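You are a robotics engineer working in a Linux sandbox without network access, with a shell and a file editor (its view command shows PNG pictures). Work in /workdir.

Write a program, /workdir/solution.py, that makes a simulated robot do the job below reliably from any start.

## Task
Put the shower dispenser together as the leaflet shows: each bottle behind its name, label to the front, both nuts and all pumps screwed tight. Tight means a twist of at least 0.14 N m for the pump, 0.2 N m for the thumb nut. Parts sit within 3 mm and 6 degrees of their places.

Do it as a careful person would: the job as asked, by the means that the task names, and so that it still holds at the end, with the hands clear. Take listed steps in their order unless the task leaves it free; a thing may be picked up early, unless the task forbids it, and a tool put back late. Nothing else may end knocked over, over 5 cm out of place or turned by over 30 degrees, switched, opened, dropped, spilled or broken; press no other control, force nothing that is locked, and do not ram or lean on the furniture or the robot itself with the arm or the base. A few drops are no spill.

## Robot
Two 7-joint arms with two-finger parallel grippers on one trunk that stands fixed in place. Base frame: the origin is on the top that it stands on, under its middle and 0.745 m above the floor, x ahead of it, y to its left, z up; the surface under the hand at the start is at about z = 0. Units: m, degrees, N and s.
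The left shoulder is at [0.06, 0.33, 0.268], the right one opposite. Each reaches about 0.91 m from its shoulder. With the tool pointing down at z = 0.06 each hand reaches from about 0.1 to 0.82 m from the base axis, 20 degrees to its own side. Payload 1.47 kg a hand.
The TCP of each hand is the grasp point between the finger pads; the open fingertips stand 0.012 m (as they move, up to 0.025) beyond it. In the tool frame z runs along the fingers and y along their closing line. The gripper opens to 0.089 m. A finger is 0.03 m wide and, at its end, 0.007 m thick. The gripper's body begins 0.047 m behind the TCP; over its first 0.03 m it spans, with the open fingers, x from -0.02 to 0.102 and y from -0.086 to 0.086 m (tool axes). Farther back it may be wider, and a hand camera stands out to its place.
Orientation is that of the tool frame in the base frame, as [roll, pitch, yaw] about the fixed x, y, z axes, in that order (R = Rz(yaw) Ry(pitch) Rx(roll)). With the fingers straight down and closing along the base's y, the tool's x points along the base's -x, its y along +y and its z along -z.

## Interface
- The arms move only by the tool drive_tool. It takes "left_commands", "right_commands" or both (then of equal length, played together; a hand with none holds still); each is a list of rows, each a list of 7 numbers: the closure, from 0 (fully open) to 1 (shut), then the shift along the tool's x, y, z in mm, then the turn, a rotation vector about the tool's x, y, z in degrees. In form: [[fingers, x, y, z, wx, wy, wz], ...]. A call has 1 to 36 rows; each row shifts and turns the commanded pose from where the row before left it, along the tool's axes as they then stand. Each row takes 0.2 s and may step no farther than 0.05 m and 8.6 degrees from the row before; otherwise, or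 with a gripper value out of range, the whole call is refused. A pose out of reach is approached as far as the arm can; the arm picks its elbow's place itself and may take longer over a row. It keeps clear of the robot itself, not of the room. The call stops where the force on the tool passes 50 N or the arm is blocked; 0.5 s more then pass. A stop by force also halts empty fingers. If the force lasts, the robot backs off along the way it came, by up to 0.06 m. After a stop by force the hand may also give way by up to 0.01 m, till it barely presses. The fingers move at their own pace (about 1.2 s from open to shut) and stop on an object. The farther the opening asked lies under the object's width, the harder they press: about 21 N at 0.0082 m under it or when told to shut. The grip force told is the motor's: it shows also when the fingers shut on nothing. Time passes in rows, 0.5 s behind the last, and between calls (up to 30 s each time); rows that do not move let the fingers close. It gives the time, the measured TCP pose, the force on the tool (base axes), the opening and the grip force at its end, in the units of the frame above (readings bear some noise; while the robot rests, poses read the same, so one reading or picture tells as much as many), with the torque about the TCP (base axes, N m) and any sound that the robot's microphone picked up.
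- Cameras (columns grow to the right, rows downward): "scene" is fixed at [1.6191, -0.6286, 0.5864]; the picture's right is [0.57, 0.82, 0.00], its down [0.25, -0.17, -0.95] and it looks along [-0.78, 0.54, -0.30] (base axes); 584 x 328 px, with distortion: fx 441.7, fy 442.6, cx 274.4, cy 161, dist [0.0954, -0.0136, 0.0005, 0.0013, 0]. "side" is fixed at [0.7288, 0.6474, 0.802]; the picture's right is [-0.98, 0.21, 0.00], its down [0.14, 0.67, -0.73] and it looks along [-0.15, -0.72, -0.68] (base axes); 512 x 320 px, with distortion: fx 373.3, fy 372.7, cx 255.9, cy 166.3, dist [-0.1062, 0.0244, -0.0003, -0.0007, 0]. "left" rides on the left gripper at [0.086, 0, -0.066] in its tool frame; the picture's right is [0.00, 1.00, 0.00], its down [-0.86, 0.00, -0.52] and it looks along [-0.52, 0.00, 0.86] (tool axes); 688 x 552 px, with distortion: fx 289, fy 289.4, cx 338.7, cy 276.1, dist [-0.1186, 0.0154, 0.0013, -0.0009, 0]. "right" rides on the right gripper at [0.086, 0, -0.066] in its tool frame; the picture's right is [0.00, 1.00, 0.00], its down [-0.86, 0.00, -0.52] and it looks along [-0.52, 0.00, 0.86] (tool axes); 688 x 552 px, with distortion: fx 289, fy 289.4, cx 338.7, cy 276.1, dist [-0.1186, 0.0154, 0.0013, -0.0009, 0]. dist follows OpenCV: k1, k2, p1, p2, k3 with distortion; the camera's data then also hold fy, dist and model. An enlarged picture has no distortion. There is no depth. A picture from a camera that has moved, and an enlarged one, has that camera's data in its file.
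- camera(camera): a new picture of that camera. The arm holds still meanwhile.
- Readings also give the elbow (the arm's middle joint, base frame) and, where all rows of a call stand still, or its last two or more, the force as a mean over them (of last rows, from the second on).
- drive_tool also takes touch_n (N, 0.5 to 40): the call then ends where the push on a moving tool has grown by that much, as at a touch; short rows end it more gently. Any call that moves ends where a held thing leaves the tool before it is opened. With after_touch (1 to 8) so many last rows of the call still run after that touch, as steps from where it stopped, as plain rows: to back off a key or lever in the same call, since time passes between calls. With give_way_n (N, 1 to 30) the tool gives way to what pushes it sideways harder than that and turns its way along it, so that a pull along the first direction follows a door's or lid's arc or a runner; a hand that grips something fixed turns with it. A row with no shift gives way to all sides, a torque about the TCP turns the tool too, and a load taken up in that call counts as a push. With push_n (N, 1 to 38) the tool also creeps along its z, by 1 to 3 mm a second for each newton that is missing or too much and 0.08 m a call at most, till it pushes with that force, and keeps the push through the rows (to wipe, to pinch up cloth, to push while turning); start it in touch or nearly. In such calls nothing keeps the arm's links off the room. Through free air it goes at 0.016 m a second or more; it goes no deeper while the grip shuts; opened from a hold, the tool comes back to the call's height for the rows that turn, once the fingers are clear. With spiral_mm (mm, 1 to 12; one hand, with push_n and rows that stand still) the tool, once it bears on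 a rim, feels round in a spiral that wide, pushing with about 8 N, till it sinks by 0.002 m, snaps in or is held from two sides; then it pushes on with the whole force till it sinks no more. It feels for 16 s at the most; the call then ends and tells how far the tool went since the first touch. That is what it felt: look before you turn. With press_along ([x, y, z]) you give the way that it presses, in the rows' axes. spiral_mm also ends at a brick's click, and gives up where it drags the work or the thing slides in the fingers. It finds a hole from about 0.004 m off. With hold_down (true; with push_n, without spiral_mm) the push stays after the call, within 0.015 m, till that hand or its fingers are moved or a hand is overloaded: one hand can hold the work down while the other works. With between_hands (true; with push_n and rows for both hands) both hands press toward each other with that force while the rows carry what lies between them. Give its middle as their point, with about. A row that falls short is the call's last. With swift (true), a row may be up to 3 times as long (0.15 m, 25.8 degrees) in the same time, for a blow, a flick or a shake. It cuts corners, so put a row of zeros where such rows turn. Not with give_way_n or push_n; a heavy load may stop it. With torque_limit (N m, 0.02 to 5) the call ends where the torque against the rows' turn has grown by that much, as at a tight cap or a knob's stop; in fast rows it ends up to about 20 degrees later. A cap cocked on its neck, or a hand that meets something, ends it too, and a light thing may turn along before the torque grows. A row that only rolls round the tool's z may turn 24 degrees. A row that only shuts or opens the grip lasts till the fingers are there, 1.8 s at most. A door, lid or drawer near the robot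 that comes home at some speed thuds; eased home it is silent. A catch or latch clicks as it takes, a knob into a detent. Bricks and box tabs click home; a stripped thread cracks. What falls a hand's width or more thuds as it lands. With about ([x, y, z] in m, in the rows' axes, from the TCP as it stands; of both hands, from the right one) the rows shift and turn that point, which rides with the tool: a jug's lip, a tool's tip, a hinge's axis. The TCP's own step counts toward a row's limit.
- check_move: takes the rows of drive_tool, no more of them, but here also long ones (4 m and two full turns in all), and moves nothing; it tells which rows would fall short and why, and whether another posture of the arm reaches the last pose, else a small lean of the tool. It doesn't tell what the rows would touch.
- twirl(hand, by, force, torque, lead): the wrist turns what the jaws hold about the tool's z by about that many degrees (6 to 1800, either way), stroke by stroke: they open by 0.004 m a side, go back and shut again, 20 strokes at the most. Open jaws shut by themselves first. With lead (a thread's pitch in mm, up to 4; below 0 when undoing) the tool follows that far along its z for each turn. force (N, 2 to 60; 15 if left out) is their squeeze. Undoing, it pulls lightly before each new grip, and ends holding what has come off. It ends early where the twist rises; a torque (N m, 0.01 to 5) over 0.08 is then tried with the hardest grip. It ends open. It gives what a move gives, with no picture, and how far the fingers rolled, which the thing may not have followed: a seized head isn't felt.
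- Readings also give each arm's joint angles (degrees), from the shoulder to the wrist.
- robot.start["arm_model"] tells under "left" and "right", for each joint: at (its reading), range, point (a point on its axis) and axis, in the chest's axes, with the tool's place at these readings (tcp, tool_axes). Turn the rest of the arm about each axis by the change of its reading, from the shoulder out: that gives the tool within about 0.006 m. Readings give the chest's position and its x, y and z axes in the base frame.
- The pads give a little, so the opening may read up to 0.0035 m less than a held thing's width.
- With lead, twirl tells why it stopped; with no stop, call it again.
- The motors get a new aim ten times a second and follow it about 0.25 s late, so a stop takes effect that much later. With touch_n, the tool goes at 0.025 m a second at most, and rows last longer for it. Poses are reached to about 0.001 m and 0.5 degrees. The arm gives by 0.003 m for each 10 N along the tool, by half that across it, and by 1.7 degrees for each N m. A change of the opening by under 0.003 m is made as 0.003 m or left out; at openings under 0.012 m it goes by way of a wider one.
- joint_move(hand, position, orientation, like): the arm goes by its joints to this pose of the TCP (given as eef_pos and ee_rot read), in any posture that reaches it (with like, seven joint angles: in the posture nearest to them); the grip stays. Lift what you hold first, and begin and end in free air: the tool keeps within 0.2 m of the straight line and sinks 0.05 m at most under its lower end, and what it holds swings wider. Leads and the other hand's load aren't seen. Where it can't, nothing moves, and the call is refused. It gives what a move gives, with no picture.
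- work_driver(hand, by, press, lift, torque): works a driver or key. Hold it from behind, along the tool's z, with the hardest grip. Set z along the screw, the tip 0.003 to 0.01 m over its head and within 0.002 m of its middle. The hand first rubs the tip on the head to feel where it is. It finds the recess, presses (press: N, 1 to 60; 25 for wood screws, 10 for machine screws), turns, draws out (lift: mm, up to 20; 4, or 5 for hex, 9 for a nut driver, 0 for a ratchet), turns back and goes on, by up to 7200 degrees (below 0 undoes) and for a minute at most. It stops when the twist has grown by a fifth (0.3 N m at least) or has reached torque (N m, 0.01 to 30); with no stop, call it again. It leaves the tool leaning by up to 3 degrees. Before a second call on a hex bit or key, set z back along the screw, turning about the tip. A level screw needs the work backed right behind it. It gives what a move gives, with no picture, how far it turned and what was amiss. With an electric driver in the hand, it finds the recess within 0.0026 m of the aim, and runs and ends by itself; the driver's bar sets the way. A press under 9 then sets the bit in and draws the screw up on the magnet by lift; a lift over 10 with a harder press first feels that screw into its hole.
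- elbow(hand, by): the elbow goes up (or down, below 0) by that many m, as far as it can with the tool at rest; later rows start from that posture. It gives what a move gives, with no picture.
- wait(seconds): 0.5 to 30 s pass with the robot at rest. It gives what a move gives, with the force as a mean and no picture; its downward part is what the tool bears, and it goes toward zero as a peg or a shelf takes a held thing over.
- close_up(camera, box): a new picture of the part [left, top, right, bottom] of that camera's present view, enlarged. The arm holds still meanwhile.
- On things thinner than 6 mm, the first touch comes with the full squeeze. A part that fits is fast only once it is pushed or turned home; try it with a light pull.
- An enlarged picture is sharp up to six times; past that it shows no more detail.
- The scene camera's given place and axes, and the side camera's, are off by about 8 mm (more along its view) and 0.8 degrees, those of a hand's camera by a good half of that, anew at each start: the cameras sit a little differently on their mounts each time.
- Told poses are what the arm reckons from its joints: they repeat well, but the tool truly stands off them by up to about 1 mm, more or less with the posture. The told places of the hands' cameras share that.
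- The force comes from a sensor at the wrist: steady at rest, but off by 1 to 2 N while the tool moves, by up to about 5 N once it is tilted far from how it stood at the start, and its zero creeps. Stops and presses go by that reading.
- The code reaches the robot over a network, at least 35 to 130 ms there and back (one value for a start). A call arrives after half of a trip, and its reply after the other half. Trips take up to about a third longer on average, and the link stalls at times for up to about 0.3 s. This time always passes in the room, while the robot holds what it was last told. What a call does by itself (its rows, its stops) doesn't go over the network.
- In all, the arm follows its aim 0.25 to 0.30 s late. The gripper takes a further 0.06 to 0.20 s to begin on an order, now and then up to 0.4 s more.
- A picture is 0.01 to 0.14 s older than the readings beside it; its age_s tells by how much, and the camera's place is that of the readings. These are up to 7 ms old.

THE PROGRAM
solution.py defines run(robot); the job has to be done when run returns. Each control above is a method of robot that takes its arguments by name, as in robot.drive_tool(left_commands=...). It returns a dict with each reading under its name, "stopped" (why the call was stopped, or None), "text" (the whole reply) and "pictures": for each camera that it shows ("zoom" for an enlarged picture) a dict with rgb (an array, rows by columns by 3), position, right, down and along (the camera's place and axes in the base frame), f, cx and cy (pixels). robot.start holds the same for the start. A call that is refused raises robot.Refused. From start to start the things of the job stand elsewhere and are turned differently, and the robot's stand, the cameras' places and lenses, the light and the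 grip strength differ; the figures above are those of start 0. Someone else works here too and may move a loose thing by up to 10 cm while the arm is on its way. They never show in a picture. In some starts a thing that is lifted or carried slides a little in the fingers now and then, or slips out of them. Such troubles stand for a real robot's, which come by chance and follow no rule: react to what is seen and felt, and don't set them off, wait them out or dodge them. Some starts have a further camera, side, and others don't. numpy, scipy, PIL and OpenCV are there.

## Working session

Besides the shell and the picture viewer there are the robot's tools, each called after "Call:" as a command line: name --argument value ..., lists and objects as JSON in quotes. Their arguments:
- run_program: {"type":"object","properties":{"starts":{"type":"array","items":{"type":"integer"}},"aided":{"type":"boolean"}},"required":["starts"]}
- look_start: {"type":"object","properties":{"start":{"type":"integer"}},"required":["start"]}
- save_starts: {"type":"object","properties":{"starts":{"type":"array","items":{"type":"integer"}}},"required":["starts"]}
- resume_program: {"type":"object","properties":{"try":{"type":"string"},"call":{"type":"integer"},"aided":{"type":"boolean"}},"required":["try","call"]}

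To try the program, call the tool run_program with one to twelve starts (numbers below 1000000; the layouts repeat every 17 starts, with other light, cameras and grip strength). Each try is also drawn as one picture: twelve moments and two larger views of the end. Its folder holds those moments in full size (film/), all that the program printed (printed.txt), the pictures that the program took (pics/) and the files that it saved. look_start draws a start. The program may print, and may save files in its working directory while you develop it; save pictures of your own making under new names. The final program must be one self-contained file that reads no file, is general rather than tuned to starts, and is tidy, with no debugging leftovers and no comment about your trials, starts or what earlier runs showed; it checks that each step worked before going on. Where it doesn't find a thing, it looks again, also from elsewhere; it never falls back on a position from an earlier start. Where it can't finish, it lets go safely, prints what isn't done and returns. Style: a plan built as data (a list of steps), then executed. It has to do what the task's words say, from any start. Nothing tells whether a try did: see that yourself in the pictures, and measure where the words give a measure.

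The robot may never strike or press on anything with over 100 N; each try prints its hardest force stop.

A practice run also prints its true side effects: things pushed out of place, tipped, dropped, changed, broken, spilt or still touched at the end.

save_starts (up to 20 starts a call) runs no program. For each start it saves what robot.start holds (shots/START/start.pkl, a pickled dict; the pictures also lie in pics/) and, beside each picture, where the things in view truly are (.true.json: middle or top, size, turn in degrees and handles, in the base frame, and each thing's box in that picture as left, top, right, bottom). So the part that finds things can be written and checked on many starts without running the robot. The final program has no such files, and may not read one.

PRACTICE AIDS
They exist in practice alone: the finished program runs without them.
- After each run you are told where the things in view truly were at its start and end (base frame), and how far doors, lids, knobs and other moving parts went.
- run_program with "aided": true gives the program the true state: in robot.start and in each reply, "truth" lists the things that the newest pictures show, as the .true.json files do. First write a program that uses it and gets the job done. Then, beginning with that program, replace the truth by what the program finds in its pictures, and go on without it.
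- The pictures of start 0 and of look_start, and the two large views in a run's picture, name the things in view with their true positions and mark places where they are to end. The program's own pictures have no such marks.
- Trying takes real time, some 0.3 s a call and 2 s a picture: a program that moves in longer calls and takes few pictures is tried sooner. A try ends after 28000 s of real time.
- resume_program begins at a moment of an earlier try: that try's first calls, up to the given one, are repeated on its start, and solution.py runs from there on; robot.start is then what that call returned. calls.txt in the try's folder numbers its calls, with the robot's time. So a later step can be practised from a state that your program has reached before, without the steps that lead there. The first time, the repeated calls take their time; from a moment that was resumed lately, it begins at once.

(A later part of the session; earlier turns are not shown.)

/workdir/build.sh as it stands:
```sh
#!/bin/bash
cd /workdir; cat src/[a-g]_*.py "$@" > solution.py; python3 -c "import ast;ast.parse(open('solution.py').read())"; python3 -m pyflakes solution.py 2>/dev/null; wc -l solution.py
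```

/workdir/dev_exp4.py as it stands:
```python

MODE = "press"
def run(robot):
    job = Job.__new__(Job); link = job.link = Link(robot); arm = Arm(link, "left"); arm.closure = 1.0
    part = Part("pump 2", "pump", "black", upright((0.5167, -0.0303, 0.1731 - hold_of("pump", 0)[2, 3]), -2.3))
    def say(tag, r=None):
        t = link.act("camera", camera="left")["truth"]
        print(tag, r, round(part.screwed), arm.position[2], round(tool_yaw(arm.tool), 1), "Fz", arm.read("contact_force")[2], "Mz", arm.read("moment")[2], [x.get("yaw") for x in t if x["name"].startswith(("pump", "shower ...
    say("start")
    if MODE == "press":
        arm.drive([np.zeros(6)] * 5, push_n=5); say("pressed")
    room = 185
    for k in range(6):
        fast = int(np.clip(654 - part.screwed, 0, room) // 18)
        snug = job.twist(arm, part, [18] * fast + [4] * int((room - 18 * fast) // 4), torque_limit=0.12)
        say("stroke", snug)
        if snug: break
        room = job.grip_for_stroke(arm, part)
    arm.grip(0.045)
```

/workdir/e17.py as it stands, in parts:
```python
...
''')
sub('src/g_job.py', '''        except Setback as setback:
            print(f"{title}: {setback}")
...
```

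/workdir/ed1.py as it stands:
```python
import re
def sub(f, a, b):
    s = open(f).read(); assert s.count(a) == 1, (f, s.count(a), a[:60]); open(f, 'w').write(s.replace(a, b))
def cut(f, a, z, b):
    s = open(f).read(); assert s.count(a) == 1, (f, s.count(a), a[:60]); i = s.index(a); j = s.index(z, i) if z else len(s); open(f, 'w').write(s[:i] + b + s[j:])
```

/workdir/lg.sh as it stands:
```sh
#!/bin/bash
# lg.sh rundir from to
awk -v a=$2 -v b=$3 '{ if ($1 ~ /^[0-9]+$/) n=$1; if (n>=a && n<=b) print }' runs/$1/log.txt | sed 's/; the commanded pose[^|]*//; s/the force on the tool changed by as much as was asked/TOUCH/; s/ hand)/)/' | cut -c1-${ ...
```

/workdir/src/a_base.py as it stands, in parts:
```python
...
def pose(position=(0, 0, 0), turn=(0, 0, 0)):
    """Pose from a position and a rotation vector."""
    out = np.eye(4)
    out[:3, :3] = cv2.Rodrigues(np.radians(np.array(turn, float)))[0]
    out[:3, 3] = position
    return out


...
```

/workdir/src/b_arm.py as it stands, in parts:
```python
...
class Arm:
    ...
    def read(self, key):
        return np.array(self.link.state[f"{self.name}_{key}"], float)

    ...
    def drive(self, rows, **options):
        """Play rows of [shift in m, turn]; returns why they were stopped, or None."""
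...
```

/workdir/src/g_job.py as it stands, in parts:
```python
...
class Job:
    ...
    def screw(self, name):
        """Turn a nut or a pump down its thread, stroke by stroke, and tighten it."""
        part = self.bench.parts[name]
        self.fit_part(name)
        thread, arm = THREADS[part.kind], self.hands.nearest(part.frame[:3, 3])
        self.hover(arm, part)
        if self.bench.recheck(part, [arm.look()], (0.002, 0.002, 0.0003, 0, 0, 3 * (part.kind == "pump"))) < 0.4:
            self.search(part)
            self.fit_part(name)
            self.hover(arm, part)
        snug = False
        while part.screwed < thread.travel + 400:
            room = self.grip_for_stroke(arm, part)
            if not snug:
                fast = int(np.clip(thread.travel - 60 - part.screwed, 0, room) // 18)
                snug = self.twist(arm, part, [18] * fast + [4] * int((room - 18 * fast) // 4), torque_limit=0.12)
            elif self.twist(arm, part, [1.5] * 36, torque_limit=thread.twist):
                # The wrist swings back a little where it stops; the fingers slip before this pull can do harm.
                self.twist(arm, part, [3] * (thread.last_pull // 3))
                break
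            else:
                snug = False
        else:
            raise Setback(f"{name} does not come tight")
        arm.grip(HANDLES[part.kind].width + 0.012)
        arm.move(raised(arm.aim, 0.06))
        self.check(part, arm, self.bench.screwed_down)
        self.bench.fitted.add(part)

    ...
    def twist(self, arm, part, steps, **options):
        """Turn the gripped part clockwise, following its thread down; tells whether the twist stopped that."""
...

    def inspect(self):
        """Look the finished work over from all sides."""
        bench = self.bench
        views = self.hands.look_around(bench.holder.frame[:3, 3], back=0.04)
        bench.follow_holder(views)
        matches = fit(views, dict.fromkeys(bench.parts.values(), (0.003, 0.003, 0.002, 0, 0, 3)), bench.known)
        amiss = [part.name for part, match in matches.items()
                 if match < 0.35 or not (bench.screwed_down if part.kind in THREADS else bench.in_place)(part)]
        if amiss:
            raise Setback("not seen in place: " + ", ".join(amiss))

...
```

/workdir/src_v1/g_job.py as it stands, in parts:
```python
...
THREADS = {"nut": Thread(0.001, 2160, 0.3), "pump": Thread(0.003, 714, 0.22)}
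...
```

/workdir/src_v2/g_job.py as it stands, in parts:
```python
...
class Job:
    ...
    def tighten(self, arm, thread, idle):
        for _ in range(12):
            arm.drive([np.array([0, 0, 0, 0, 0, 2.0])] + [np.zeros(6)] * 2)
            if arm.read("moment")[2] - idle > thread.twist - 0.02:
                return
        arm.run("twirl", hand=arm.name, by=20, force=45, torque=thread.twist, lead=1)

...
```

Call:
resume_program --try "037_start47" --call 308 --aided true

```text
start 47: the program ran to its end; ended at 709 s after 26 calls; force stops 0; side effects: none; picture: runs/040_start47/film.png
truly, at the start (base frame, m): shampoo bottle middle [0.56, -0.288, 0.075], turned 96.0 degrees; shower gel bottle middle [0.47, -0.23, 0.075], turned 82.0 degrees; hand soap bottle middle [0.645, -0.315, 0.075], turned -92.0 degrees; locking bar middle [0.655, -0.03, 0.024], turned 90.0 degrees; pump middle [0.635, 0.247, 0.091], turned -180.0 degrees; pump middle [0.56, 0.247, 0.091], turned -180.0 degrees; pump middle [0.485, 0.247, 0.091], turned -180.0 degrees; thumb nut middle [0.658, 0.16, 0.017], turned 86.0 degrees; thumb nut middle [0.57, 0.16, 0.017], turned 90.0 degrees; dispenser holder middle [0.515, -0.03, 0.077], turned 90.0 degrees; shower dispenser leaflet middle [0.238, 0.081, 0.133], turned 83.0 degrees; beige work board middle [0.56, -0.03, 0.061], turned 90.0 degrees
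truly, at the end (base frame, m): shampoo bottle middle [0.515, -0.1, 0.087], turned 88.0 degrees; shower gel bottle middle [0.516, -0.03, 0.087], turned 90.0 degrees; hand soap bottle middle [0.515, 0.04, 0.087], turned 90.0 degrees; locking bar middle [0.515, -0.03, 0.129], turned 90.0 degrees; pump middle [0.635, 0.248, 0.091], turned -180.0 degrees; pump middle [0.523, -0.03, 0.11], turned 90.0 degrees; pump middle [0.522, -0.099, 0.11], turned 91.0 degrees; thumb nut middle [0.515, -0.152, 0.14], turned -25.0 degrees; thumb nut middle [0.515, 0.092, 0.14], turned 106.0 degrees; dispenser holder middle [0.515, -0.03, 0.077], turned 90.0 degrees; beige work board middle [0.56, -0.03, 0.061], turned 90.0 degrees; shower dispenser leaflet middle [0.238, 0.081, 0.133], turned 83.0 degrees
start None 0 0.1737 12.8 Fz 0.8 Mz 0.01 [90.0, 87.0]
pressed None 0 0.1738 12.8 Fz 4.9 Mz 0.01 [90.0, 87.0]
stroke False 184 0.1726 -171.2 Fz 7.5 Mz 0.04 [90.0, -97.0]
stroke False 364 0.1704 -171.4 Fz 0.8 Mz 0.04 [90.0, 83.0]
stroke False 544 0.1684 -171.2 Fz 2.4 Mz 0.04 [90.0, -97.0]
stroke True 717 0.1667 -164.1 Fz 0.1 Mz -0.11 [90.0, 90.0]
```

```bash
cd /workdir && python3 - <<'EOF'
from ed1 import *
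sub('dev_exp4.py','MODE = "press"','MODE = "back"')
sub('dev_exp4.py','''    room = 185
''','''    room = 185
    if MODE == "back":
        arm.drive([np.array([0, 0, 0, 0, 0, -5.0])] * 6 + [np.zeros(6)]); say("back")
        part.frame = part.frame @ pose(turn=(0, 0, 30)); room = 215
''')
EOF
./build.sh dev_exp4.py
```

```text
1954 solution.py
```

Call:
resume_program --try "037_start47" --call 308 --aided true

```text
start 47: the program ran to its end; ended at 709 s after 24 calls; force stops 0; side effects: none; picture: runs/041_start47/film.png
truly, at the start (base frame, m): shampoo bottle middle [0.56, -0.288, 0.075], turned 96.0 degrees; shower gel bottle middle [0.47, -0.23, 0.075], turned 82.0 degrees; hand soap bottle middle [0.645, -0.315, 0.075], turned -92.0 degrees; locking bar middle [0.655, -0.03, 0.024], turned 90.0 degrees; pump middle [0.635, 0.247, 0.091], turned -180.0 degrees; pump middle [0.56, 0.247, 0.091], turned -180.0 degrees; pump middle [0.485, 0.247, 0.091], turned -180.0 degrees; thumb nut middle [0.658, 0.16, 0.017], turned 86.0 degrees; thumb nut middle [0.57, 0.16, 0.017], turned 90.0 degrees; dispenser holder middle [0.515, -0.03, 0.077], turned 90.0 degrees; shower dispenser leaflet middle [0.238, 0.081, 0.133], turned 83.0 degrees; beige work board middle [0.56, -0.03, 0.061], turned 90.0 degrees
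truly, at the end (base frame, m): shampoo bottle middle [0.515, -0.1, 0.087], turned 88.0 degrees; shower gel bottle middle [0.515, -0.03, 0.087], turned 89.0 degrees; hand soap bottle middle [0.515, 0.04, 0.087], turned 90.0 degrees; locking bar middle [0.515, -0.03, 0.129], turned 90.0 degrees; pump middle [0.635, 0.248, 0.091], turned -180.0 degrees; pump middle [0.522, -0.026, 0.11], turned 117.0 degrees; pump middle [0.522, -0.099, 0.11], turned 91.0 degrees; thumb nut middle [0.515, -0.152, 0.14], turned -25.0 degrees; thumb nut middle [0.515, 0.092, 0.14], turned 106.0 degrees; dispenser holder middle [0.515, -0.03, 0.077], turned 90.0 degrees; beige work board middle [0.56, -0.03, 0.061], turned 90.0 degrees; shower dispenser leaflet middle [0.238, 0.081, 0.133], turned 83.0 degrees
start None 0 0.1737 12.8 Fz 0.8 Mz 0.01 [90.0, 87.0]
back None 0 0.1739 42.8 Fz 0.1 Mz 0.01 [90.0, 117.0]
stroke False 214 0.1725 -171.5 Fz 2.8 Mz 0.03 [90.0, -97.0]
stroke False 394 0.1698 -171.6 Fz 1.9 Mz 0.03 [90.0, 82.0]
stroke False 574 0.1679 -171.8 Fz 2.0 Mz 0.05 [90.0, -98.0]
stroke True 718 0.1668 -135.5 Fz 0.1 Mz 0.01 [89.0, 117.0]
```

```bash
cd /workdir && cat > e18.py <<'EOF'
from ed1 import *
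sub('src/g_job.py', '''            elif self.twist(arm, part, [1.5] * 36, torque_limit=thread.twist):
                # The wrist swings back a little where it stops; the fingers slip before this pull can do harm.
                self.twist(arm, part, [3] * (thread.last_pull // 3))
                break
''', '''            elif self.tighten(arm, part):
                break
''')
sub('src/g_job.py', '''    def inspect(self):
''', '''    def tighten(self, arm, part):
        """Turn slowly until the full twist is felt, and tell whether it was. The wrist swings back a little
        where it stops, so it then pulls on; the fingers slip before that can do harm."""
        thread, idle = THREADS[part.kind], arm.read("moment")[2]
        if not self.twist(arm, part, [1.5] * 36, torque_limit=thread.twist):
            return False
        for pull in (thread.last_pull, 6, 6, 6):
            self.twist(arm, part, [3] * (pull // 3))
            if arm.read("moment")[2] - idle > thread.twist + 0.045:
                break
        return True

    def inspect(self):
''')
EOF
python3 e18.py && ./build.sh dev_log.py
```

```text
2024 solution.py
```

Call:
run_program --starts '[55,56,57,58,59,60,61,62]'

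```text
start 55: the program ran to its end; ended at 802 s after 397 calls; force stops 0; side effects: none; picture: runs/042_start55/film.png
truly, at the start (base frame, m): shampoo bottle middle [0.56, -0.288, 0.075], turned 96.0 degrees; shower gel bottle middle [0.47, -0.23, 0.075], turned 82.0 degrees; hand soap bottle middle [0.65, -0.346, 0.075], turned 94.0 degrees; locking bar middle [0.655, -0.03, 0.024], turned 90.0 degrees; pump middle [0.635, 0.247, 0.091], turned -180.0 degrees; pump middle [0.56, 0.247, 0.091], turned -180.0 degrees; pump middle [0.485, 0.247, 0.091], turned -180.0 degrees; thumb nut middle [0.662, 0.148, 0.017], turned -32.0 degrees; thumb nut middle [0.57, 0.16, 0.017], turned 90.0 degrees; shower dispenser leaflet middle [0.223, 0.019, 0.133], turned 86.0 degrees; dispenser holder middle [0.515, -0.03, 0.077], turned 90.0 degrees; beige work board middle [0.56, -0.03, 0.061], turned 90.0 degrees
truly, at the end (base frame, m): shampoo bottle middle [0.515, -0.1, 0.087], turned 88.0 degrees; shower gel bottle middle [0.515, -0.03, 0.087], turned 88.0 degrees; hand soap bottle middle [0.515, 0.04, 0.087], turned 88.0 degrees; locking bar middle [0.515, -0.029, 0.129], turned 90.0 degrees; pump middle [0.523, 0.04, 0.11], turned 91.0 degrees; pump middle [0.522, -0.03, 0.11], turned 93.0 degrees; pump middle [0.522, -0.1, 0.11], turned 90.0 degrees; thumb nut middle [0.515, -0.152, 0.14], turned -130.0 degrees; thumb nut middle [0.515, 0.092, 0.14], turned 106.0 degrees; shower dispenser leaflet middle [0.223, 0.019, 0.133], turned 86.0 degrees
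[397] The dispenser is put together.
[397] real time 1501 cpu 55 turned [2246, 2253, 719, 718, 718]

start 56: the program ran to its end; ended at 810 s after 385 calls; force stops 0; side effects: none; picture: runs/042_start56/film.png
truly, at the start (base frame, m): shampoo bottle middle [0.574, -0.177, 0.075], turned 158.0 degrees; shower gel bottle middle [0.47, -0.13, 0.075], turned 82.0 degrees; hand soap bottle middle [0.658, -0.232, 0.075], turned 104.0 degrees; locking bar middle [0.655, 0.07, 0.024], turned 90.0 degrees; pump middle [0.635, 0.347, 0.091], turned -180.0 degrees; pump middle [0.56, 0.347, 0.091], turned -180.0 degrees; pump middle [0.485, 0.347, 0.091], turned -180.0 degrees; thumb nut middle [0.65, 0.26, 0.017], turned 90.0 degrees; thumb nut middle [0.57, 0.26, 0.017], turned 90.0 degrees; shower dispenser leaflet middle [0.261, 0.136, 0.133], turned 94.0 degrees; dispenser holder middle [0.515, 0.07, 0.077], turned 90.0 degrees; beige work board middle [0.56, 0.07, 0.061], turned 90.0 degrees
truly, at the end (base frame, m): shampoo bottle middle [0.516, 0.0, 0.087], turned 88.0 degrees; shower gel bottle middle [0.516, 0.07, 0.087], turned 88.0 degrees; hand soap bottle middle [0.516, 0.14, 0.087], turned 88.0 degrees; locking bar middle [0.515, 0.071, 0.129], turned 90.0 degrees; pump middle [0.523, 0.14, 0.11], turned 89.0 degrees; pump middle [0.523, 0.07, 0.11], turned 91.0 degrees; pump middle [0.523, 0.0, 0.11], turned 86.0 degrees; thumb nut middle [0.516, -0.052, 0.14], turned 76.0 degrees; thumb nut middle [0.516, 0.192, 0.14], turned 149.0 degrees; shower dispenser leaflet middle [0.261, 0.136, 0.133], turned 94.0 degrees
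[385] The dispenser is put together.
[385] real time 1599 cpu 56 turned [2246, 2253, 725, 717, 717]

start 57: the program ran to its end; ended at 876 s after 403 calls; force stops 0; side effects: none; picture: runs/042_start57/film.png
truly, at the start (base frame, m): shampoo bottle middle [0.263, -0.175, 0.075], turned 51.0 degrees; shower gel bottle middle [0.221, -0.064, 0.075], turned 56.0 degrees; hand soap bottle middle [0.286, -0.28, 0.075], turned 49.0 degrees; locking bar middle [0.513, -0.06, 0.024], turned 45.0 degrees; pump middle [0.695, 0.15, 0.091], turned 135.0 degrees; pump middle [0.642, 0.203, 0.091], turned 135.0 degrees; pump middle [0.588, 0.256, 0.091], turned 135.0 degrees; thumb nut middle [0.644, 0.093, 0.017], turned 11.0 degrees; thumb nut middle [0.587, 0.134, 0.017], turned 45.0 degrees; shower dispenser leaflet middle [0.269, 0.297, 0.133], turned 67.0 degrees; dispenser holder middle [0.414, 0.039, 0.077], turned 45.0 degrees; beige work board middle [0.445, 0.007, 0.061], turned 45.0 degrees
truly, at the end (base frame, m): shampoo bottle middle [0.364, -0.011, 0.087], turned 43.0 degrees; shower gel bottle middle [0.414, 0.039, 0.087], turned 43.0 degrees; hand soap bottle middle [0.463, 0.088, 0.087], turned 43.0 degrees; locking bar middle [0.413, 0.039, 0.129], turned 45.0 degrees; pump middle [0.469, 0.083, 0.11], turned 48.0 degrees; pump middle [0.419, 0.033, 0.11], turned 45.0 degrees; pump middle [0.37, -0.016, 0.11], turned 46.0 degrees; thumb nut middle [0.5, 0.125, 0.14], turned 104.0 degrees; thumb nut middle [0.328, -0.048, 0.14], turned 113.0 degrees; shower dispenser leaflet middle [0.269, 0.297, 0.133], turned 67.0 degrees
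[403] The dispenser is put together.
[403] real time 1688 cpu 56 turned [2269, 2252, 718, 717, 716]

start 58: the program ran to its end; ended at 815 s after 381 calls; force stops 0; side effects: none; picture: runs/042_start58/film.png
truly, at the start (base frame, m): shampoo bottle middle [0.56, -0.238, 0.075], turned 96.0 degrees; shower gel bottle middle [0.47, -0.18, 0.075], turned 82.0 degrees; hand soap bottle middle [0.635, -0.255, 0.075], turned 107.0 degrees; locking bar middle [0.655, 0.02, 0.024], turned 90.0 degrees; pump middle [0.635, 0.297, 0.091], turned -180.0 degrees; pump middle [0.56, 0.297, 0.091], turned -180.0 degrees; pump middle [0.485, 0.297, 0.091], turned -180.0 degrees; thumb nut middle [0.65, 0.21, 0.017], turned 90.0 degrees; thumb nut middle [0.57, 0.21, 0.017], turned 90.0 degrees; shower dispenser leaflet middle [0.204, 0.009, 0.133], turned 92.0 degrees; dispenser holder middle [0.515, 0.02, 0.077], turned 90.0 degrees; beige work board middle [0.56, 0.02, 0.061], turned 90.0 degrees
truly, at the end (base frame, m): shampoo bottle middle [0.515, -0.05, 0.087], turned 88.0 degrees; shower gel bottle middle [0.515, 0.02, 0.087], turned 88.0 degrees; hand soap bottle middle [0.515, 0.09, 0.087], turned 88.0 degrees; locking bar middle [0.515, 0.02, 0.129], turned 90.0 degrees; pump middle [0.522, 0.09, 0.11], turned 91.0 degrees; pump middle [0.522, 0.02, 0.11], turned 91.0 degrees; pump middle [0.522, -0.05, 0.11], turned 89.0 degrees; thumb nut middle [0.515, -0.102, 0.14], turned -18.0 degrees; thumb nut middle [0.515, 0.142, 0.14], turned 147.0 degrees
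[381] The dispenser is put together.
[381] real time 1530 cpu 54 turned [2268, 2251, 719, 716, 718]

start 59: the program ran to its end; ended at 798 s after 394 calls; force stops 0; side effects: none; picture: runs/042_start59/film.png
truly, at the start (base frame, m): shampoo bottle middle [0.56, -0.288, 0.075], turned 96.0 degrees; shower gel bottle middle [0.47, -0.23, 0.075], turned 82.0 degrees; hand soap bottle middle [0.655, -0.363, 0.075], turned -168.0 degrees; locking bar middle [0.655, -0.03, 0.024], turned 90.0 degrees; pump middle [0.635, 0.247, 0.091], turned -180.0 degrees; pump middle [0.56, 0.247, 0.091], turned -180.0 degrees; pump middle [0.485, 0.247, 0.091], turned -180.0 degrees; thumb nut middle [0.65, 0.16, 0.017], turned 90.0 degrees; thumb nut middle [0.57, 0.16, 0.017], turned 90.0 degrees; shower dispenser leaflet middle [0.218, 0.013, 0.133], turned 94.0 degrees; dispenser holder middle [0.515, -0.03, 0.077], turned 90.0 degrees; beige work board middle [0.56, -0.03, 0.061], turned 90.0 degrees
truly, at the end (base frame, m): shampoo bottle middle [0.515, -0.1, 0.087], turned 88.0 degrees; shower gel bottle middle [0.515, -0.03, 0.087], turned 88.0 degrees; hand soap bottle middle [0.515, 0.04, 0.087], turned 88.0 degrees; locking bar middle [0.515, -0.029, 0.129], turned 90.0 degrees; pump middle [0.522, 0.04, 0.11], turned 92.0 degrees; pump middle [0.522, -0.03, 0.11], turned 93.0 degrees; pump middle [0.522, -0.1, 0.11], turned 92.0 degrees; thumb nut middle [0.515, 0.092, 0.14], turned 90.0 degrees; thumb nut middle [0.515, -0.152, 0.14], turned -174.0 degrees; shower dispenser leaflet middle [0.218, 0.013, 0.133], turned 94.0 degrees
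[394] The dispenser is put together.
[394] real time 1552 cpu 54 turned [2251, 2270, 718, 716, 718]

start 60: the program ran to its end; ended at 917 s after 433 calls; force stops 0; side effects: none; picture: runs/042_start60/film.png
truly, at the start (base frame, m): shampoo bottle middle [0.51, -0.238, 0.075], turned 96.0 degrees; shower gel bottle middle [0.42, -0.18, 0.075], turned 82.0 degrees; hand soap bottle middle [0.6, -0.296, 0.075], turned 94.0 degrees; locking bar middle [0.605, 0.02, 0.024], turned 90.0 degrees; pump middle [0.585, 0.297, 0.091], turned -180.0 degrees; pump middle [0.51, 0.297, 0.091], turned -180.0 degrees; pump middle [0.435, 0.297, 0.091], turned -180.0 degrees; thumb nut middle [0.6, 0.21, 0.017], turned 90.0 degrees; thumb nut middle [0.52, 0.21, 0.017], turned 90.0 degrees; shower dispenser leaflet middle [0.197, 0.035, 0.133], turned 94.0 degrees; dispenser holder middle [0.465, 0.02, 0.077], turned 90.0 degrees; beige work board middle [0.51, 0.02, 0.061], turned 90.0 degrees
truly, at the end (base frame, m): shampoo bottle middle [0.466, -0.05, 0.087], turned 88.0 degrees; shower gel bottle middle [0.465, 0.02, 0.087], turned 88.0 degrees; hand soap bottle middle [0.465, 0.09, 0.087], turned 88.0 degrees; locking bar middle [0.465, 0.019, 0.129], turned 90.0 degrees; pump middle [0.473, 0.09, 0.11], turned 92.0 degrees; pump middle [0.473, 0.02, 0.11], turned 93.0 degrees; pump middle [0.473, -0.05, 0.11], turned 92.0 degrees; thumb nut middle [0.465, 0.142, 0.14], turned 82.0 degrees; thumb nut middle [0.466, -0.102, 0.14], turned 130.0 degrees; shower dispenser leaflet middle [0.199, 0.036, 0.133], turned 93.0 degrees
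[112] lay the locking bar over the necks: the locking bar does not sit as it should
[433] The dispenser is put together.
[433] real time 1850 cpu 69 turned [2239, 2260, 718, 716, 718]

start 61: the program ran to its end; ended at 1195 s after 591 calls; force stops 0; side effects: none; picture: runs/042_start61/film.png
truly, at the start (base frame, m): shampoo bottle middle [0.517, -0.303, 0.075], turned -30.0 degrees; shower gel bottle middle [0.42, -0.23, 0.075], turned 82.0 degrees; hand soap bottle middle [0.614, -0.325, 0.075], turned -132.0 degrees; locking bar middle [0.605, -0.03, 0.024], turned 90.0 degrees; pump middle [0.585, 0.247, 0.091], turned -180.0 degrees; pump middle [0.51, 0.247, 0.091], turned -180.0 degrees; pump middle [0.435, 0.247, 0.091], turned -180.0 degrees; thumb nut middle [0.597, 0.179, 0.017], turned 99.0 degrees; thumb nut middle [0.538, 0.163, 0.017], turned 162.0 degrees; dispenser holder middle [0.465, -0.03, 0.077], turned 90.0 degrees; beige work board middle [0.51, -0.03, 0.061], turned 90.0 degrees; shower dispenser leaflet middle [0.193, 0.028, 0.133], turned 82.0 degrees
truly, at the end (base frame, m): shampoo bottle middle [0.465, -0.1, 0.087], turned 88.0 degrees; shower gel bottle middle [0.465, -0.03, 0.087], turned 88.0 degrees; hand soap bottle middle [0.465, 0.04, 0.087], turned 88.0 degrees; locking bar middle [0.466, -0.029, 0.129], turned 90.0 degrees; pump middle [0.472, 0.04, 0.11], turned 90.0 degrees; pump middle [0.472, -0.03, 0.11], turned 92.0 degrees; pump middle [0.472, -0.101, 0.11], turned 86.0 degrees; thumb nut middle [0.465, 0.092, 0.14], turned 111.0 degrees; thumb nut middle [0.465, -0.152, 0.14], turned -104.0 degrees; shower dispenser leaflet middle [0.193, 0.028, 0.133], turned 82.0 degrees
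[77] stand the hand soap bottle behind its name: the right hand did not arrive (stopped in row 5 (right hand): the held thing left the tool; the commanded pose is now the measured one)
[121] stand the hand soap bottle behind its name: the hand soap bottle is not where it was seen
[175] NOTE heard: thud | stopped in row 7 (right hand): the held thing left the tool; the commanded pose is now the measured one
[175] stand the hand soap bottle behind its name: the right hand did not arrive (stopped in row 7 (right hand): the held thing left the tool; the commanded pose is now the measured one)
[230] NOTE heard: thud | stopped in row 14 (right hand): the held thing left the tool; the commanded pose is now the measured one
[230] stand the hand soap bottle behind its name: the right hand did not arrive (stopped in row 14 (right hand): the held thing left the tool; the commanded pose is now the measured one)
[255] stand the hand soap bottle behind its name: the right hand did not arrive (stopped in row 5 (right hand): the held thing left the tool; the commanded pose is now the measured one)
[591] The dispenser is put together.
[591] real time 2101 cpu 104 turned [2278, 2283, 736, 718, 716]

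start 62: the program ran to its end; ended at 852 s after 419 calls; force stops 0; side effects: none; picture: runs/042_start62/film.png
truly, at the start (base frame, m): shampoo bottle middle [0.542, -0.249, 0.075], turned 98.0 degrees; shower gel bottle middle [0.47, -0.18, 0.075], turned 82.0 degrees; hand soap bottle middle [0.666, -0.307, 0.075], turned 111.0 degrees; locking bar middle [0.655, 0.02, 0.024], turned 90.0 degrees; pump middle [0.635, 0.297, 0.091], turned -180.0 degrees; pump middle [0.56, 0.297, 0.091], turned -180.0 degrees; pump middle [0.485, 0.297, 0.091], turned -180.0 degrees; thumb nut middle [0.65, 0.21, 0.017], turned 90.0 degrees; thumb nut middle [0.57, 0.21, 0.017], turned 90.0 degrees; shower dispenser leaflet middle [0.259, 0.072, 0.133], turned 99.0 degrees; dispenser holder middle [0.515, 0.02, 0.077], turned 90.0 degrees; beige work board middle [0.56, 0.02, 0.061], turned 90.0 degrees
truly, at the end (base frame, m): shampoo bottle middle [0.516, -0.05, 0.087], turned 88.0 degrees; shower gel bottle middle [0.515, 0.02, 0.087], turned 89.0 degrees; hand soap bottle middle [0.515, 0.09, 0.087], turned 88.0 degrees; locking bar middle [0.515, 0.019, 0.129], turned 90.0 degrees; pump middle [0.522, 0.09, 0.11], turned 92.0 degrees; pump middle [0.523, 0.021, 0.11], turned 93.0 degrees; pump middle [0.523, -0.05, 0.11], turned 91.0 degrees; thumb nut middle [0.516, -0.102, 0.14], turned 74.0 degrees; thumb nut middle [0.515, 0.142, 0.14], turned 89.0 degrees; shower dispenser leaflet middle [0.259, 0.072, 0.133], turned 99.0 degrees
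[61] NOTE heard: thud | stopped in row 10 (right hand): the held thing left the tool; the commanded pose is now the measured one
[61] stand the shower gel bottle behind its name: the right hand did not arrive (stopped in row 10 (right hand): the held thing left the tool; the commanded pose is now the measured one)
[116] lay the locking bar over the necks: the left hand did not arrive (stopped in row 4 (left hand): the held thing left the tool; the commanded pose is now the measured one)
[419] The dispenser is put together.
[419] real time 1560 cpu 71 turned [2253, 2243, 717, 717, 717]
```

```bash
cd /workdir; ./lg.sh 042_start61 68 78 260; echo ...; ./lg.sh 042_start61 112 122 260; echo ...; ./lg.sh 042_start61 140 176 230
```

```text
68 camera right check<fit_part
  # follow_holder holder None {'holder': 0.96} [-0.3, -0.1, -0.1, -0.0, -0.0, 0.0]
  # recheck shower gel bottle 0.68 {'shower gel bottle': 0.68} [0.6, 0.0, 0.0, 0.0, -0.0, 0.6]
  # STEP stand the hand soap bottle behind its name
69 153 r drive 5 {'swift': 1.0} [0.465, -0.0288, 0.3199] [179.7, 0.2, 0.6] F [0.0, -0.1, 0.0] M [0.02, 0.01, 0.0] op 0.0504 0.1 j [25, 12, -1, 37] 
70 157 r joint 0  [0.6143, -0.3247, 0.3201] [179.8, -0.1, 137.8] F [0.1, 0.0, -0.1] M [0.02, 0.03, 0.01] op 0.0504 0.0 j [-5, 7, -2, -136] 
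71 159 r drive 5  [0.6143, -0.3245, 0.2126] [-179.7, 0.2, 137.7] F [0.1, 0.2, 0.1] M [-0.01, 0.03, 0.02] op 0.0504 0.1 j [-6, 7, -3, -135] 
72 camera right take<fit_part
  # recheck hand soap bottle 0.92 {'hand soap bottle': 0.92} [-0.7, 0.7, -0.0, -0.0, 0.0, -0.1]
73 160 r drive 2  [0.6141, -0.3261, 0.2084] [-179.7, 0.2, 137.7] F [0.1, 0.0, 0.0] M [0.01, 0.02, 0.01] op 0.0504 0.0 j [-6, 7, -3, -135] 
74 164 r drive 16 {'touch_n': 5.0} [0.6144, -0.3256, 0.1381] [-179.7, 0.2, 137.6] F [0.0, 0.0, 0.0] M [0.0, 0.01, 0.0] op 0.0504 0.1 j [-3, 4, -2, -136] 
75 166 r drive 1  [0.6144, -0.3261, 0.1389] [-180.0, 0.1, 137.7] F [-0.1, -0.7, 2.5] M [-0.02, 0.03, 0.01] op 0.0232 23.6 j [-3, 4, -2, -136] 
76 167 r drive 4  [0.6145, -0.3254, 0.1678] [-180.0, 0.0, 137.7] F [-0.1, -0.1, -0.6] M [0.04, -0.01, 0.0] op 0.0232 24.2 j [-3, 4, -2, -136] 
77 169 r drive 30  [0.6141, -0.3254, 0.2766] [179.8, 0.1, 137.8] F [0.0, 0.2, 0.4] M [-0.01, 0.01, 0.02] op 0.0 18.8 j [-4, 5, -1, -136] stopped in row 5 (right): the held thing left the tool
stand the hand soap bottle behind its name: the right hand did not arrive (stopped in row 5 (right): the held thing left the tool
78 170 r drive 1  [0.6141, -0.3255, 0.2768] [179.9, 0.0, 137.8] F [0.0, -0.1, 0.0] M [0.03, 0.0, 0.0] op 0.014 0.0 j [-4, 5, -1, -136] 
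  # STEP stand the hand soap bottle behind its name
...
112 camera right look_from<look_around
113 232 r drive 9 {'swift': 1.0} [0.6869, -0.2942, 0.32] [-180.0, 0.3, -41.8] F [0.0, 0.2, -0.1] M [-0.01, 0.02, -0.01] op 0.0888 0.1 j [16, -25, 15, 39] 
114 camera right look_from<look_around
115 234 r drive 9 {'swift': 1.0} [0.5893, -0.3065, 0.3196] [179.9, -0.1, -132.6] F [0.0, 0.1, -0.1] M [0.0, 0.01, 0.0] op 0.0888 0.1 j [37, -40, 8, 129] 
116 camera right look_from<look_around
  # find hand soap bottle True {'hand soap bottle': 0.9} ('at', [166.6, -219.4, 25.1, 117.7, 20.0, -117.3])
117 238 r drive 3 {'swift': 1.0} [0.5894, -0.3064, 0.3195] [179.9, -0.1, -132.5] F [0.2, 0.2, 0.0] M [-0.02, 0.04, 0.01] op 0.0496 0.1 j [37, -40, 8, 129] 
118 242 r joint 0  [0.4703, -0.3035, 0.3196] [180.0, -30.3, 18.8] F [0.0, 0.2, 0.3] M [-0.03, 0.04, 0.0] op 0.0496 0.0 j [-33, 26, 39, -45] 
119 244 r elbow 0 {'by': 0.2} [0.4705, -0.3037, 0.3199] [-179.9, -30.3, 18.7] F [-0.2, 0.2, 0.0] M [-0.03, 0.0, 0.0] op 0.0496 0.1 j [-27, 22, 34, -42] right hand out of reach, approached as far as the arm can: row 1
120 246 r drive 8  [0.4704, -0.304, 0.1108] [-180.0, -30.2, 18.5] F [-0.2, 0.1, 0.1] M [-0.02, 0.01, 0.01] op 0.0496 0.0 j [-6, 17, 72, -77] 
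121 camera right take<grasp_for_goal
  # recheck hand soap bottle 0.02 {'hand soap bottle': 0.02} [0.0, 0.0, 0.0, 0.0, -0.0, 0.0]
stand the hand soap bottle behind its name: the hand soap bottle is not where it was seen
122 248 r drive 5  [0.4413, -0.3135, 0.1629] [180.0, -30.3, 18.6] F [0.0, 0.0, 0.0] M [-0.01, 0.03, 0.01] op 0.0496 0.1 j [-16, 22, 53, -59] 
  # STEP stand the hand soap bottle behind its name
...
140 274 r joint 0  [0.4274, -0.1726, 0.32] [180.0, -0.1, 158.5] F [0.2, 0.2, 0.3] M [-0.02, 0.03, 0.0] op 0.0888 0.0 j [33, -9, -2, -133] 
141 camera right look_from<look_around
  # find hand soap bottle True {'hand soap bottle': 0.92} [0.0, 0.0, -0.3, 0.2, -0.1, 90.5]
142 283 r drive 11 {'swift': 1.0} [0.454, -0.2464, 0.124] [179.8, 0.0, 20.0] F [0.1, 0.1, 0.2] M [-0.01, 0.03, 0.01] op 0.0496 0.1 j [15, -3, -1, -8] 
143 camera right take<grasp_for_goal
  # recheck hand soap bottle 0.98 {'hand soap bottle': 0.98} [0.0, 1.0, 0.9, 0.1, 0.1, -0.0]
144 284 r drive 2  [0.4535, -0.2479, 0.1193] [-179.8, 0.0, 19.5] F [0.1, 0.3, 0.2] M [-0.03, 0.02, 0.01] op 0.0496 0.0 j [14, -3, 0, -8] 
145 288 r drive 16 {'touch_n': 5.0} [0.4536, -0.2482, 0.0483] [-179.8, 0.0, 19.5] F [0.0, 0.1, -0.4] M [0.0, 0.0, 0.02] op 0.0496 0.0 j [14, -2, 1, -9] 
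146 290 r drive 1  [0.454, -0.248, 0.0484] [-179.8, 0.0, 19.7] F [0.0, 0.1, -0.1] M [-0.01, 0.03, 0.01] op 0.0232 23.7 j [14, -2, 1, -9] 
147 292 r drive 4  [0.4531, -0.2481, 0.0787] [-179.8, 0.0, 19.7] F [0.1, 0.3, -0.4] M [-0.04, 0.05, 0.0] op 0.0232 23.7 j [14, -2, 0, -8] 
148 294 r drive 6  [0.455, -0.3172, 0.0988] [-179.9, 0.0, 49.7] F [0.0, 0.3, -0.5] M [-0.05, 0.03, 0.01] op 0.0232 23.7 j [9, -7, 0, -48] 
149 camera right look_at_load<set_aside
  # in_fingers hand soap bottle None {'hand soap bottle': 0.03} [-1.8, -0.2, -1.3, 0.0, 0.4, 0.2]
150 295 r drive 4  [0.4545, -0.3184, 0.0796] [-179.6, 0.6, 50.2] F [0.1, 0.3, -0.3] M [-0.05, 0.03, 0.01] op 0.0232 23.8 j [9, -7, 0, -48] 
151 299 r drive 13 {'touch_n': 3.0} [0.4548, -0.3183, 0.0481] [-179.8, 0.2, 50.0] F [-0.3, 0.3, 0.6] M [-0.06, 0.01, 0.01] op 0.0232 24.0 j [9, -7, 1, -49] stopped in row 13 (right): TOUCH
152 300 r drive 1  [0.4538, -0.3188, 0.048] [-179.8, 0.2, 50.0] F [0.0, 0.1, 0.0] M [0.0, 0.01, 0.01] op 0.0361 0.0 j [9, -7, 1, -49] 
153 301 r drive 4  [0.4545, -0.3178, 0.1085] [-179.7, 0.4, 49.6] F [0.2, 0.1, -0.1] M [0.0, 0.02, 0.01] op 0.0361 0.2 j [9, -7, -1, -47] 
154 304 r drive 9 {'swift': 1.0} [0.4746, -0.1866, 0.3202] [-180.0, 0.1, 154.0] F [0.0, 0.0, 0.1] M [0.01, 0.01, 0.01] op 0.0888 0.0 j [22, -3, 0, -134] 
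155 camera right look_from<look_around
156 306 r drive 9 {'swift': 1.0} [0.5709, -0.1645, 0.3198] [-179.7, 0.2, 62.9] F [0.1, 0.0, -0.1] M [0.01, 0.02, 0.01] op 0.0888 0.1 j [21, -4, 1, -46] 
157 camera right look_from<look_around
158 309 r drive 9 {'swift': 1.0} [0.593, -0.2618, 0.3196] [179.7, 0.2, -37.5] F [0.2, 0.3, 0.0] M [-0.04, 0.05, 0.01] op 0.0888 0.0 j [20, -15, 3, 43] 
159 camera right look_from<look_around
160 312 r drive 9 {'swift': 1.0} [0.4962, -0.2827, 0.3201] [180.0, 0.0, -128.9] F [0.2, 0.1, 0.1] M [-0.01, 0.04, 0.01] op 0.0888 0.0 j [22, -14, -2, 137] 
161 camera right look_from<look_around
  # find hand soap bottle True {'hand soap bottle': 0.96} ('at', [67.7, -192.1, 25.0, 97.4, 46.2, -97.0])
162 315 r drive 2 {'swift': 1.0} [0.4963, -0.2827, 0.3201] [180.0, 0.0, -128.9] F [0.2, 0.1, 0.0] M [-0.01, 0.04, 0.0] op 0.0501 0.1 j [22, -14, -2, 137] 
163 321 r joint 0  [0.4126, -0.3674, 0.3199] [-179.8, -45.2, 50.4] F [0.1, 0.2, 0.1] M [-0.03, 0.04, 0.0] op 0.0501 0.1 j [-46, 11, 53, -103] 
164 322 r elbow 0 {'by': 0.2} [0.4126, -0.3675, 0.32] [-179.8, -45.2, 50.4] F [-0.1, 0.2, 0.2] M [-0.04, 0.03, -0.02] op 0.0501 0.1 j [-46, 11, 53, -103] right hand out of reach, approached as far as the arm can: row 1
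165 324 r drive 8  [0.4144, -0.3671, 0.096] [179.6, -45.4, 51.0] F [0.1, -0.1, 0.1] M [0.0, 0.03, 0.02] op 0.0501 0.2 j [-42, 16, 75, -138] 
166 camera right take<grasp_for_goal
  # recheck hand soap bottle 0.92 {'hand soap bottle': 0.92} [0.1, 2.2, -0.2, 0.3, 0.0, -0.2]
167 325 r drive 2  [0.4176, -0.3657, 0.0932] [-179.8, -45.6, 50.1] F [0.1, 0.2, 0.1] M [-0.04, 0.04, -0.01] op 0.0501 0.1 j [-41, 16, 76, -138] 
168 329 r drive 15 {'touch_n': 5.0} [0.4493, -0.3269, 0.0439] [-179.8, -45.5, 50.0] F [0.1, 0.1, 0.2] M [-0.05, 0.04, 0.0] op 0.0501 0.0 j [-36, 21, 91, -149] 
169 331 r drive 1  [0.4493, -0.327, 0.0438] [-179.8, -45.6, 50.0] F [-0.2, 0.1, 0.2] M [-0.02, 0.02, 0.01] op 0.0232 24.0 j [-36, 21, 91, -149] 
170 332 r drive 4  [0.4495, -0.3273, 0.0739] [-179.8, -45.5, 50.0] F [0.1, 0.1, -0.5] M [-0.04, 0.04, -0.01] op 0.0232 23.4 j [-36, 21, 86, -141] 
171 335 r drive 12  [0.4496, -0.3266, 0.3597] [-179.7, -45.2, 49.9] F [0.1, 0.1, -0.5] M [-0.03, 0.04, 0.0] op 0.0232 23.4 j [-40, 14, 55, -93] 
172 337 r joint 0  [0.5002, -0.26, 0.3601] [-180.0, -0.2, 60.2] F [0.1, 0.4, -1.0] M [-0.08, 0.03, 0.0] op 0.0232 23.5 j [9, 0, 0, -51] 
173 339 r joint 0  [0.5007, -0.2602, 0.3604] [179.7, 44.6, 60.1] F [0.0, 0.4, -0.7] M [-0.03, 0.02, 0.03] op 0.0232 23.8 j [44, -27, -22, -49] 
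174 340 r elbow 0 {'by': 0.2} [0.5007, -0.2602, 0.3602] [179.8, 44.5, 60.1] F [0.0, 0.3, -0.6] M [-0.02, 0.03, 0.02] op 0.0232 23.9 j [44, -27, -22, -49] right hand out of reach, approached as far as the arm can: row 1
NOTE heard: thud | stopped in row 7 (right): the held thing left the tool
175 342 r drive 8  [0.4996, -0.2607, 0.2023] [180.0, 45.1, 60.1] F [0.4, 0.1, -0.3] M [-0.01, 0.05, -0.02] op 0.0 18.1 j [42, -23, -18, -39] heard: thud | stopped in row 7 (right): the held thing left the tool
stand the hand soap bottle behind its name: the right hand did not arrive (stopped in row 7 (right): the held thing left the tool
176 343 r drive 1  [0.4997, -0.2605, 0.2019] [179.9, 44.9, 60.1] F [0.0, 0.2, 0.0] M [-0.01, 0.02, 0.02] op 0.014 0.1 j [42, -23, -18, -39] 
```

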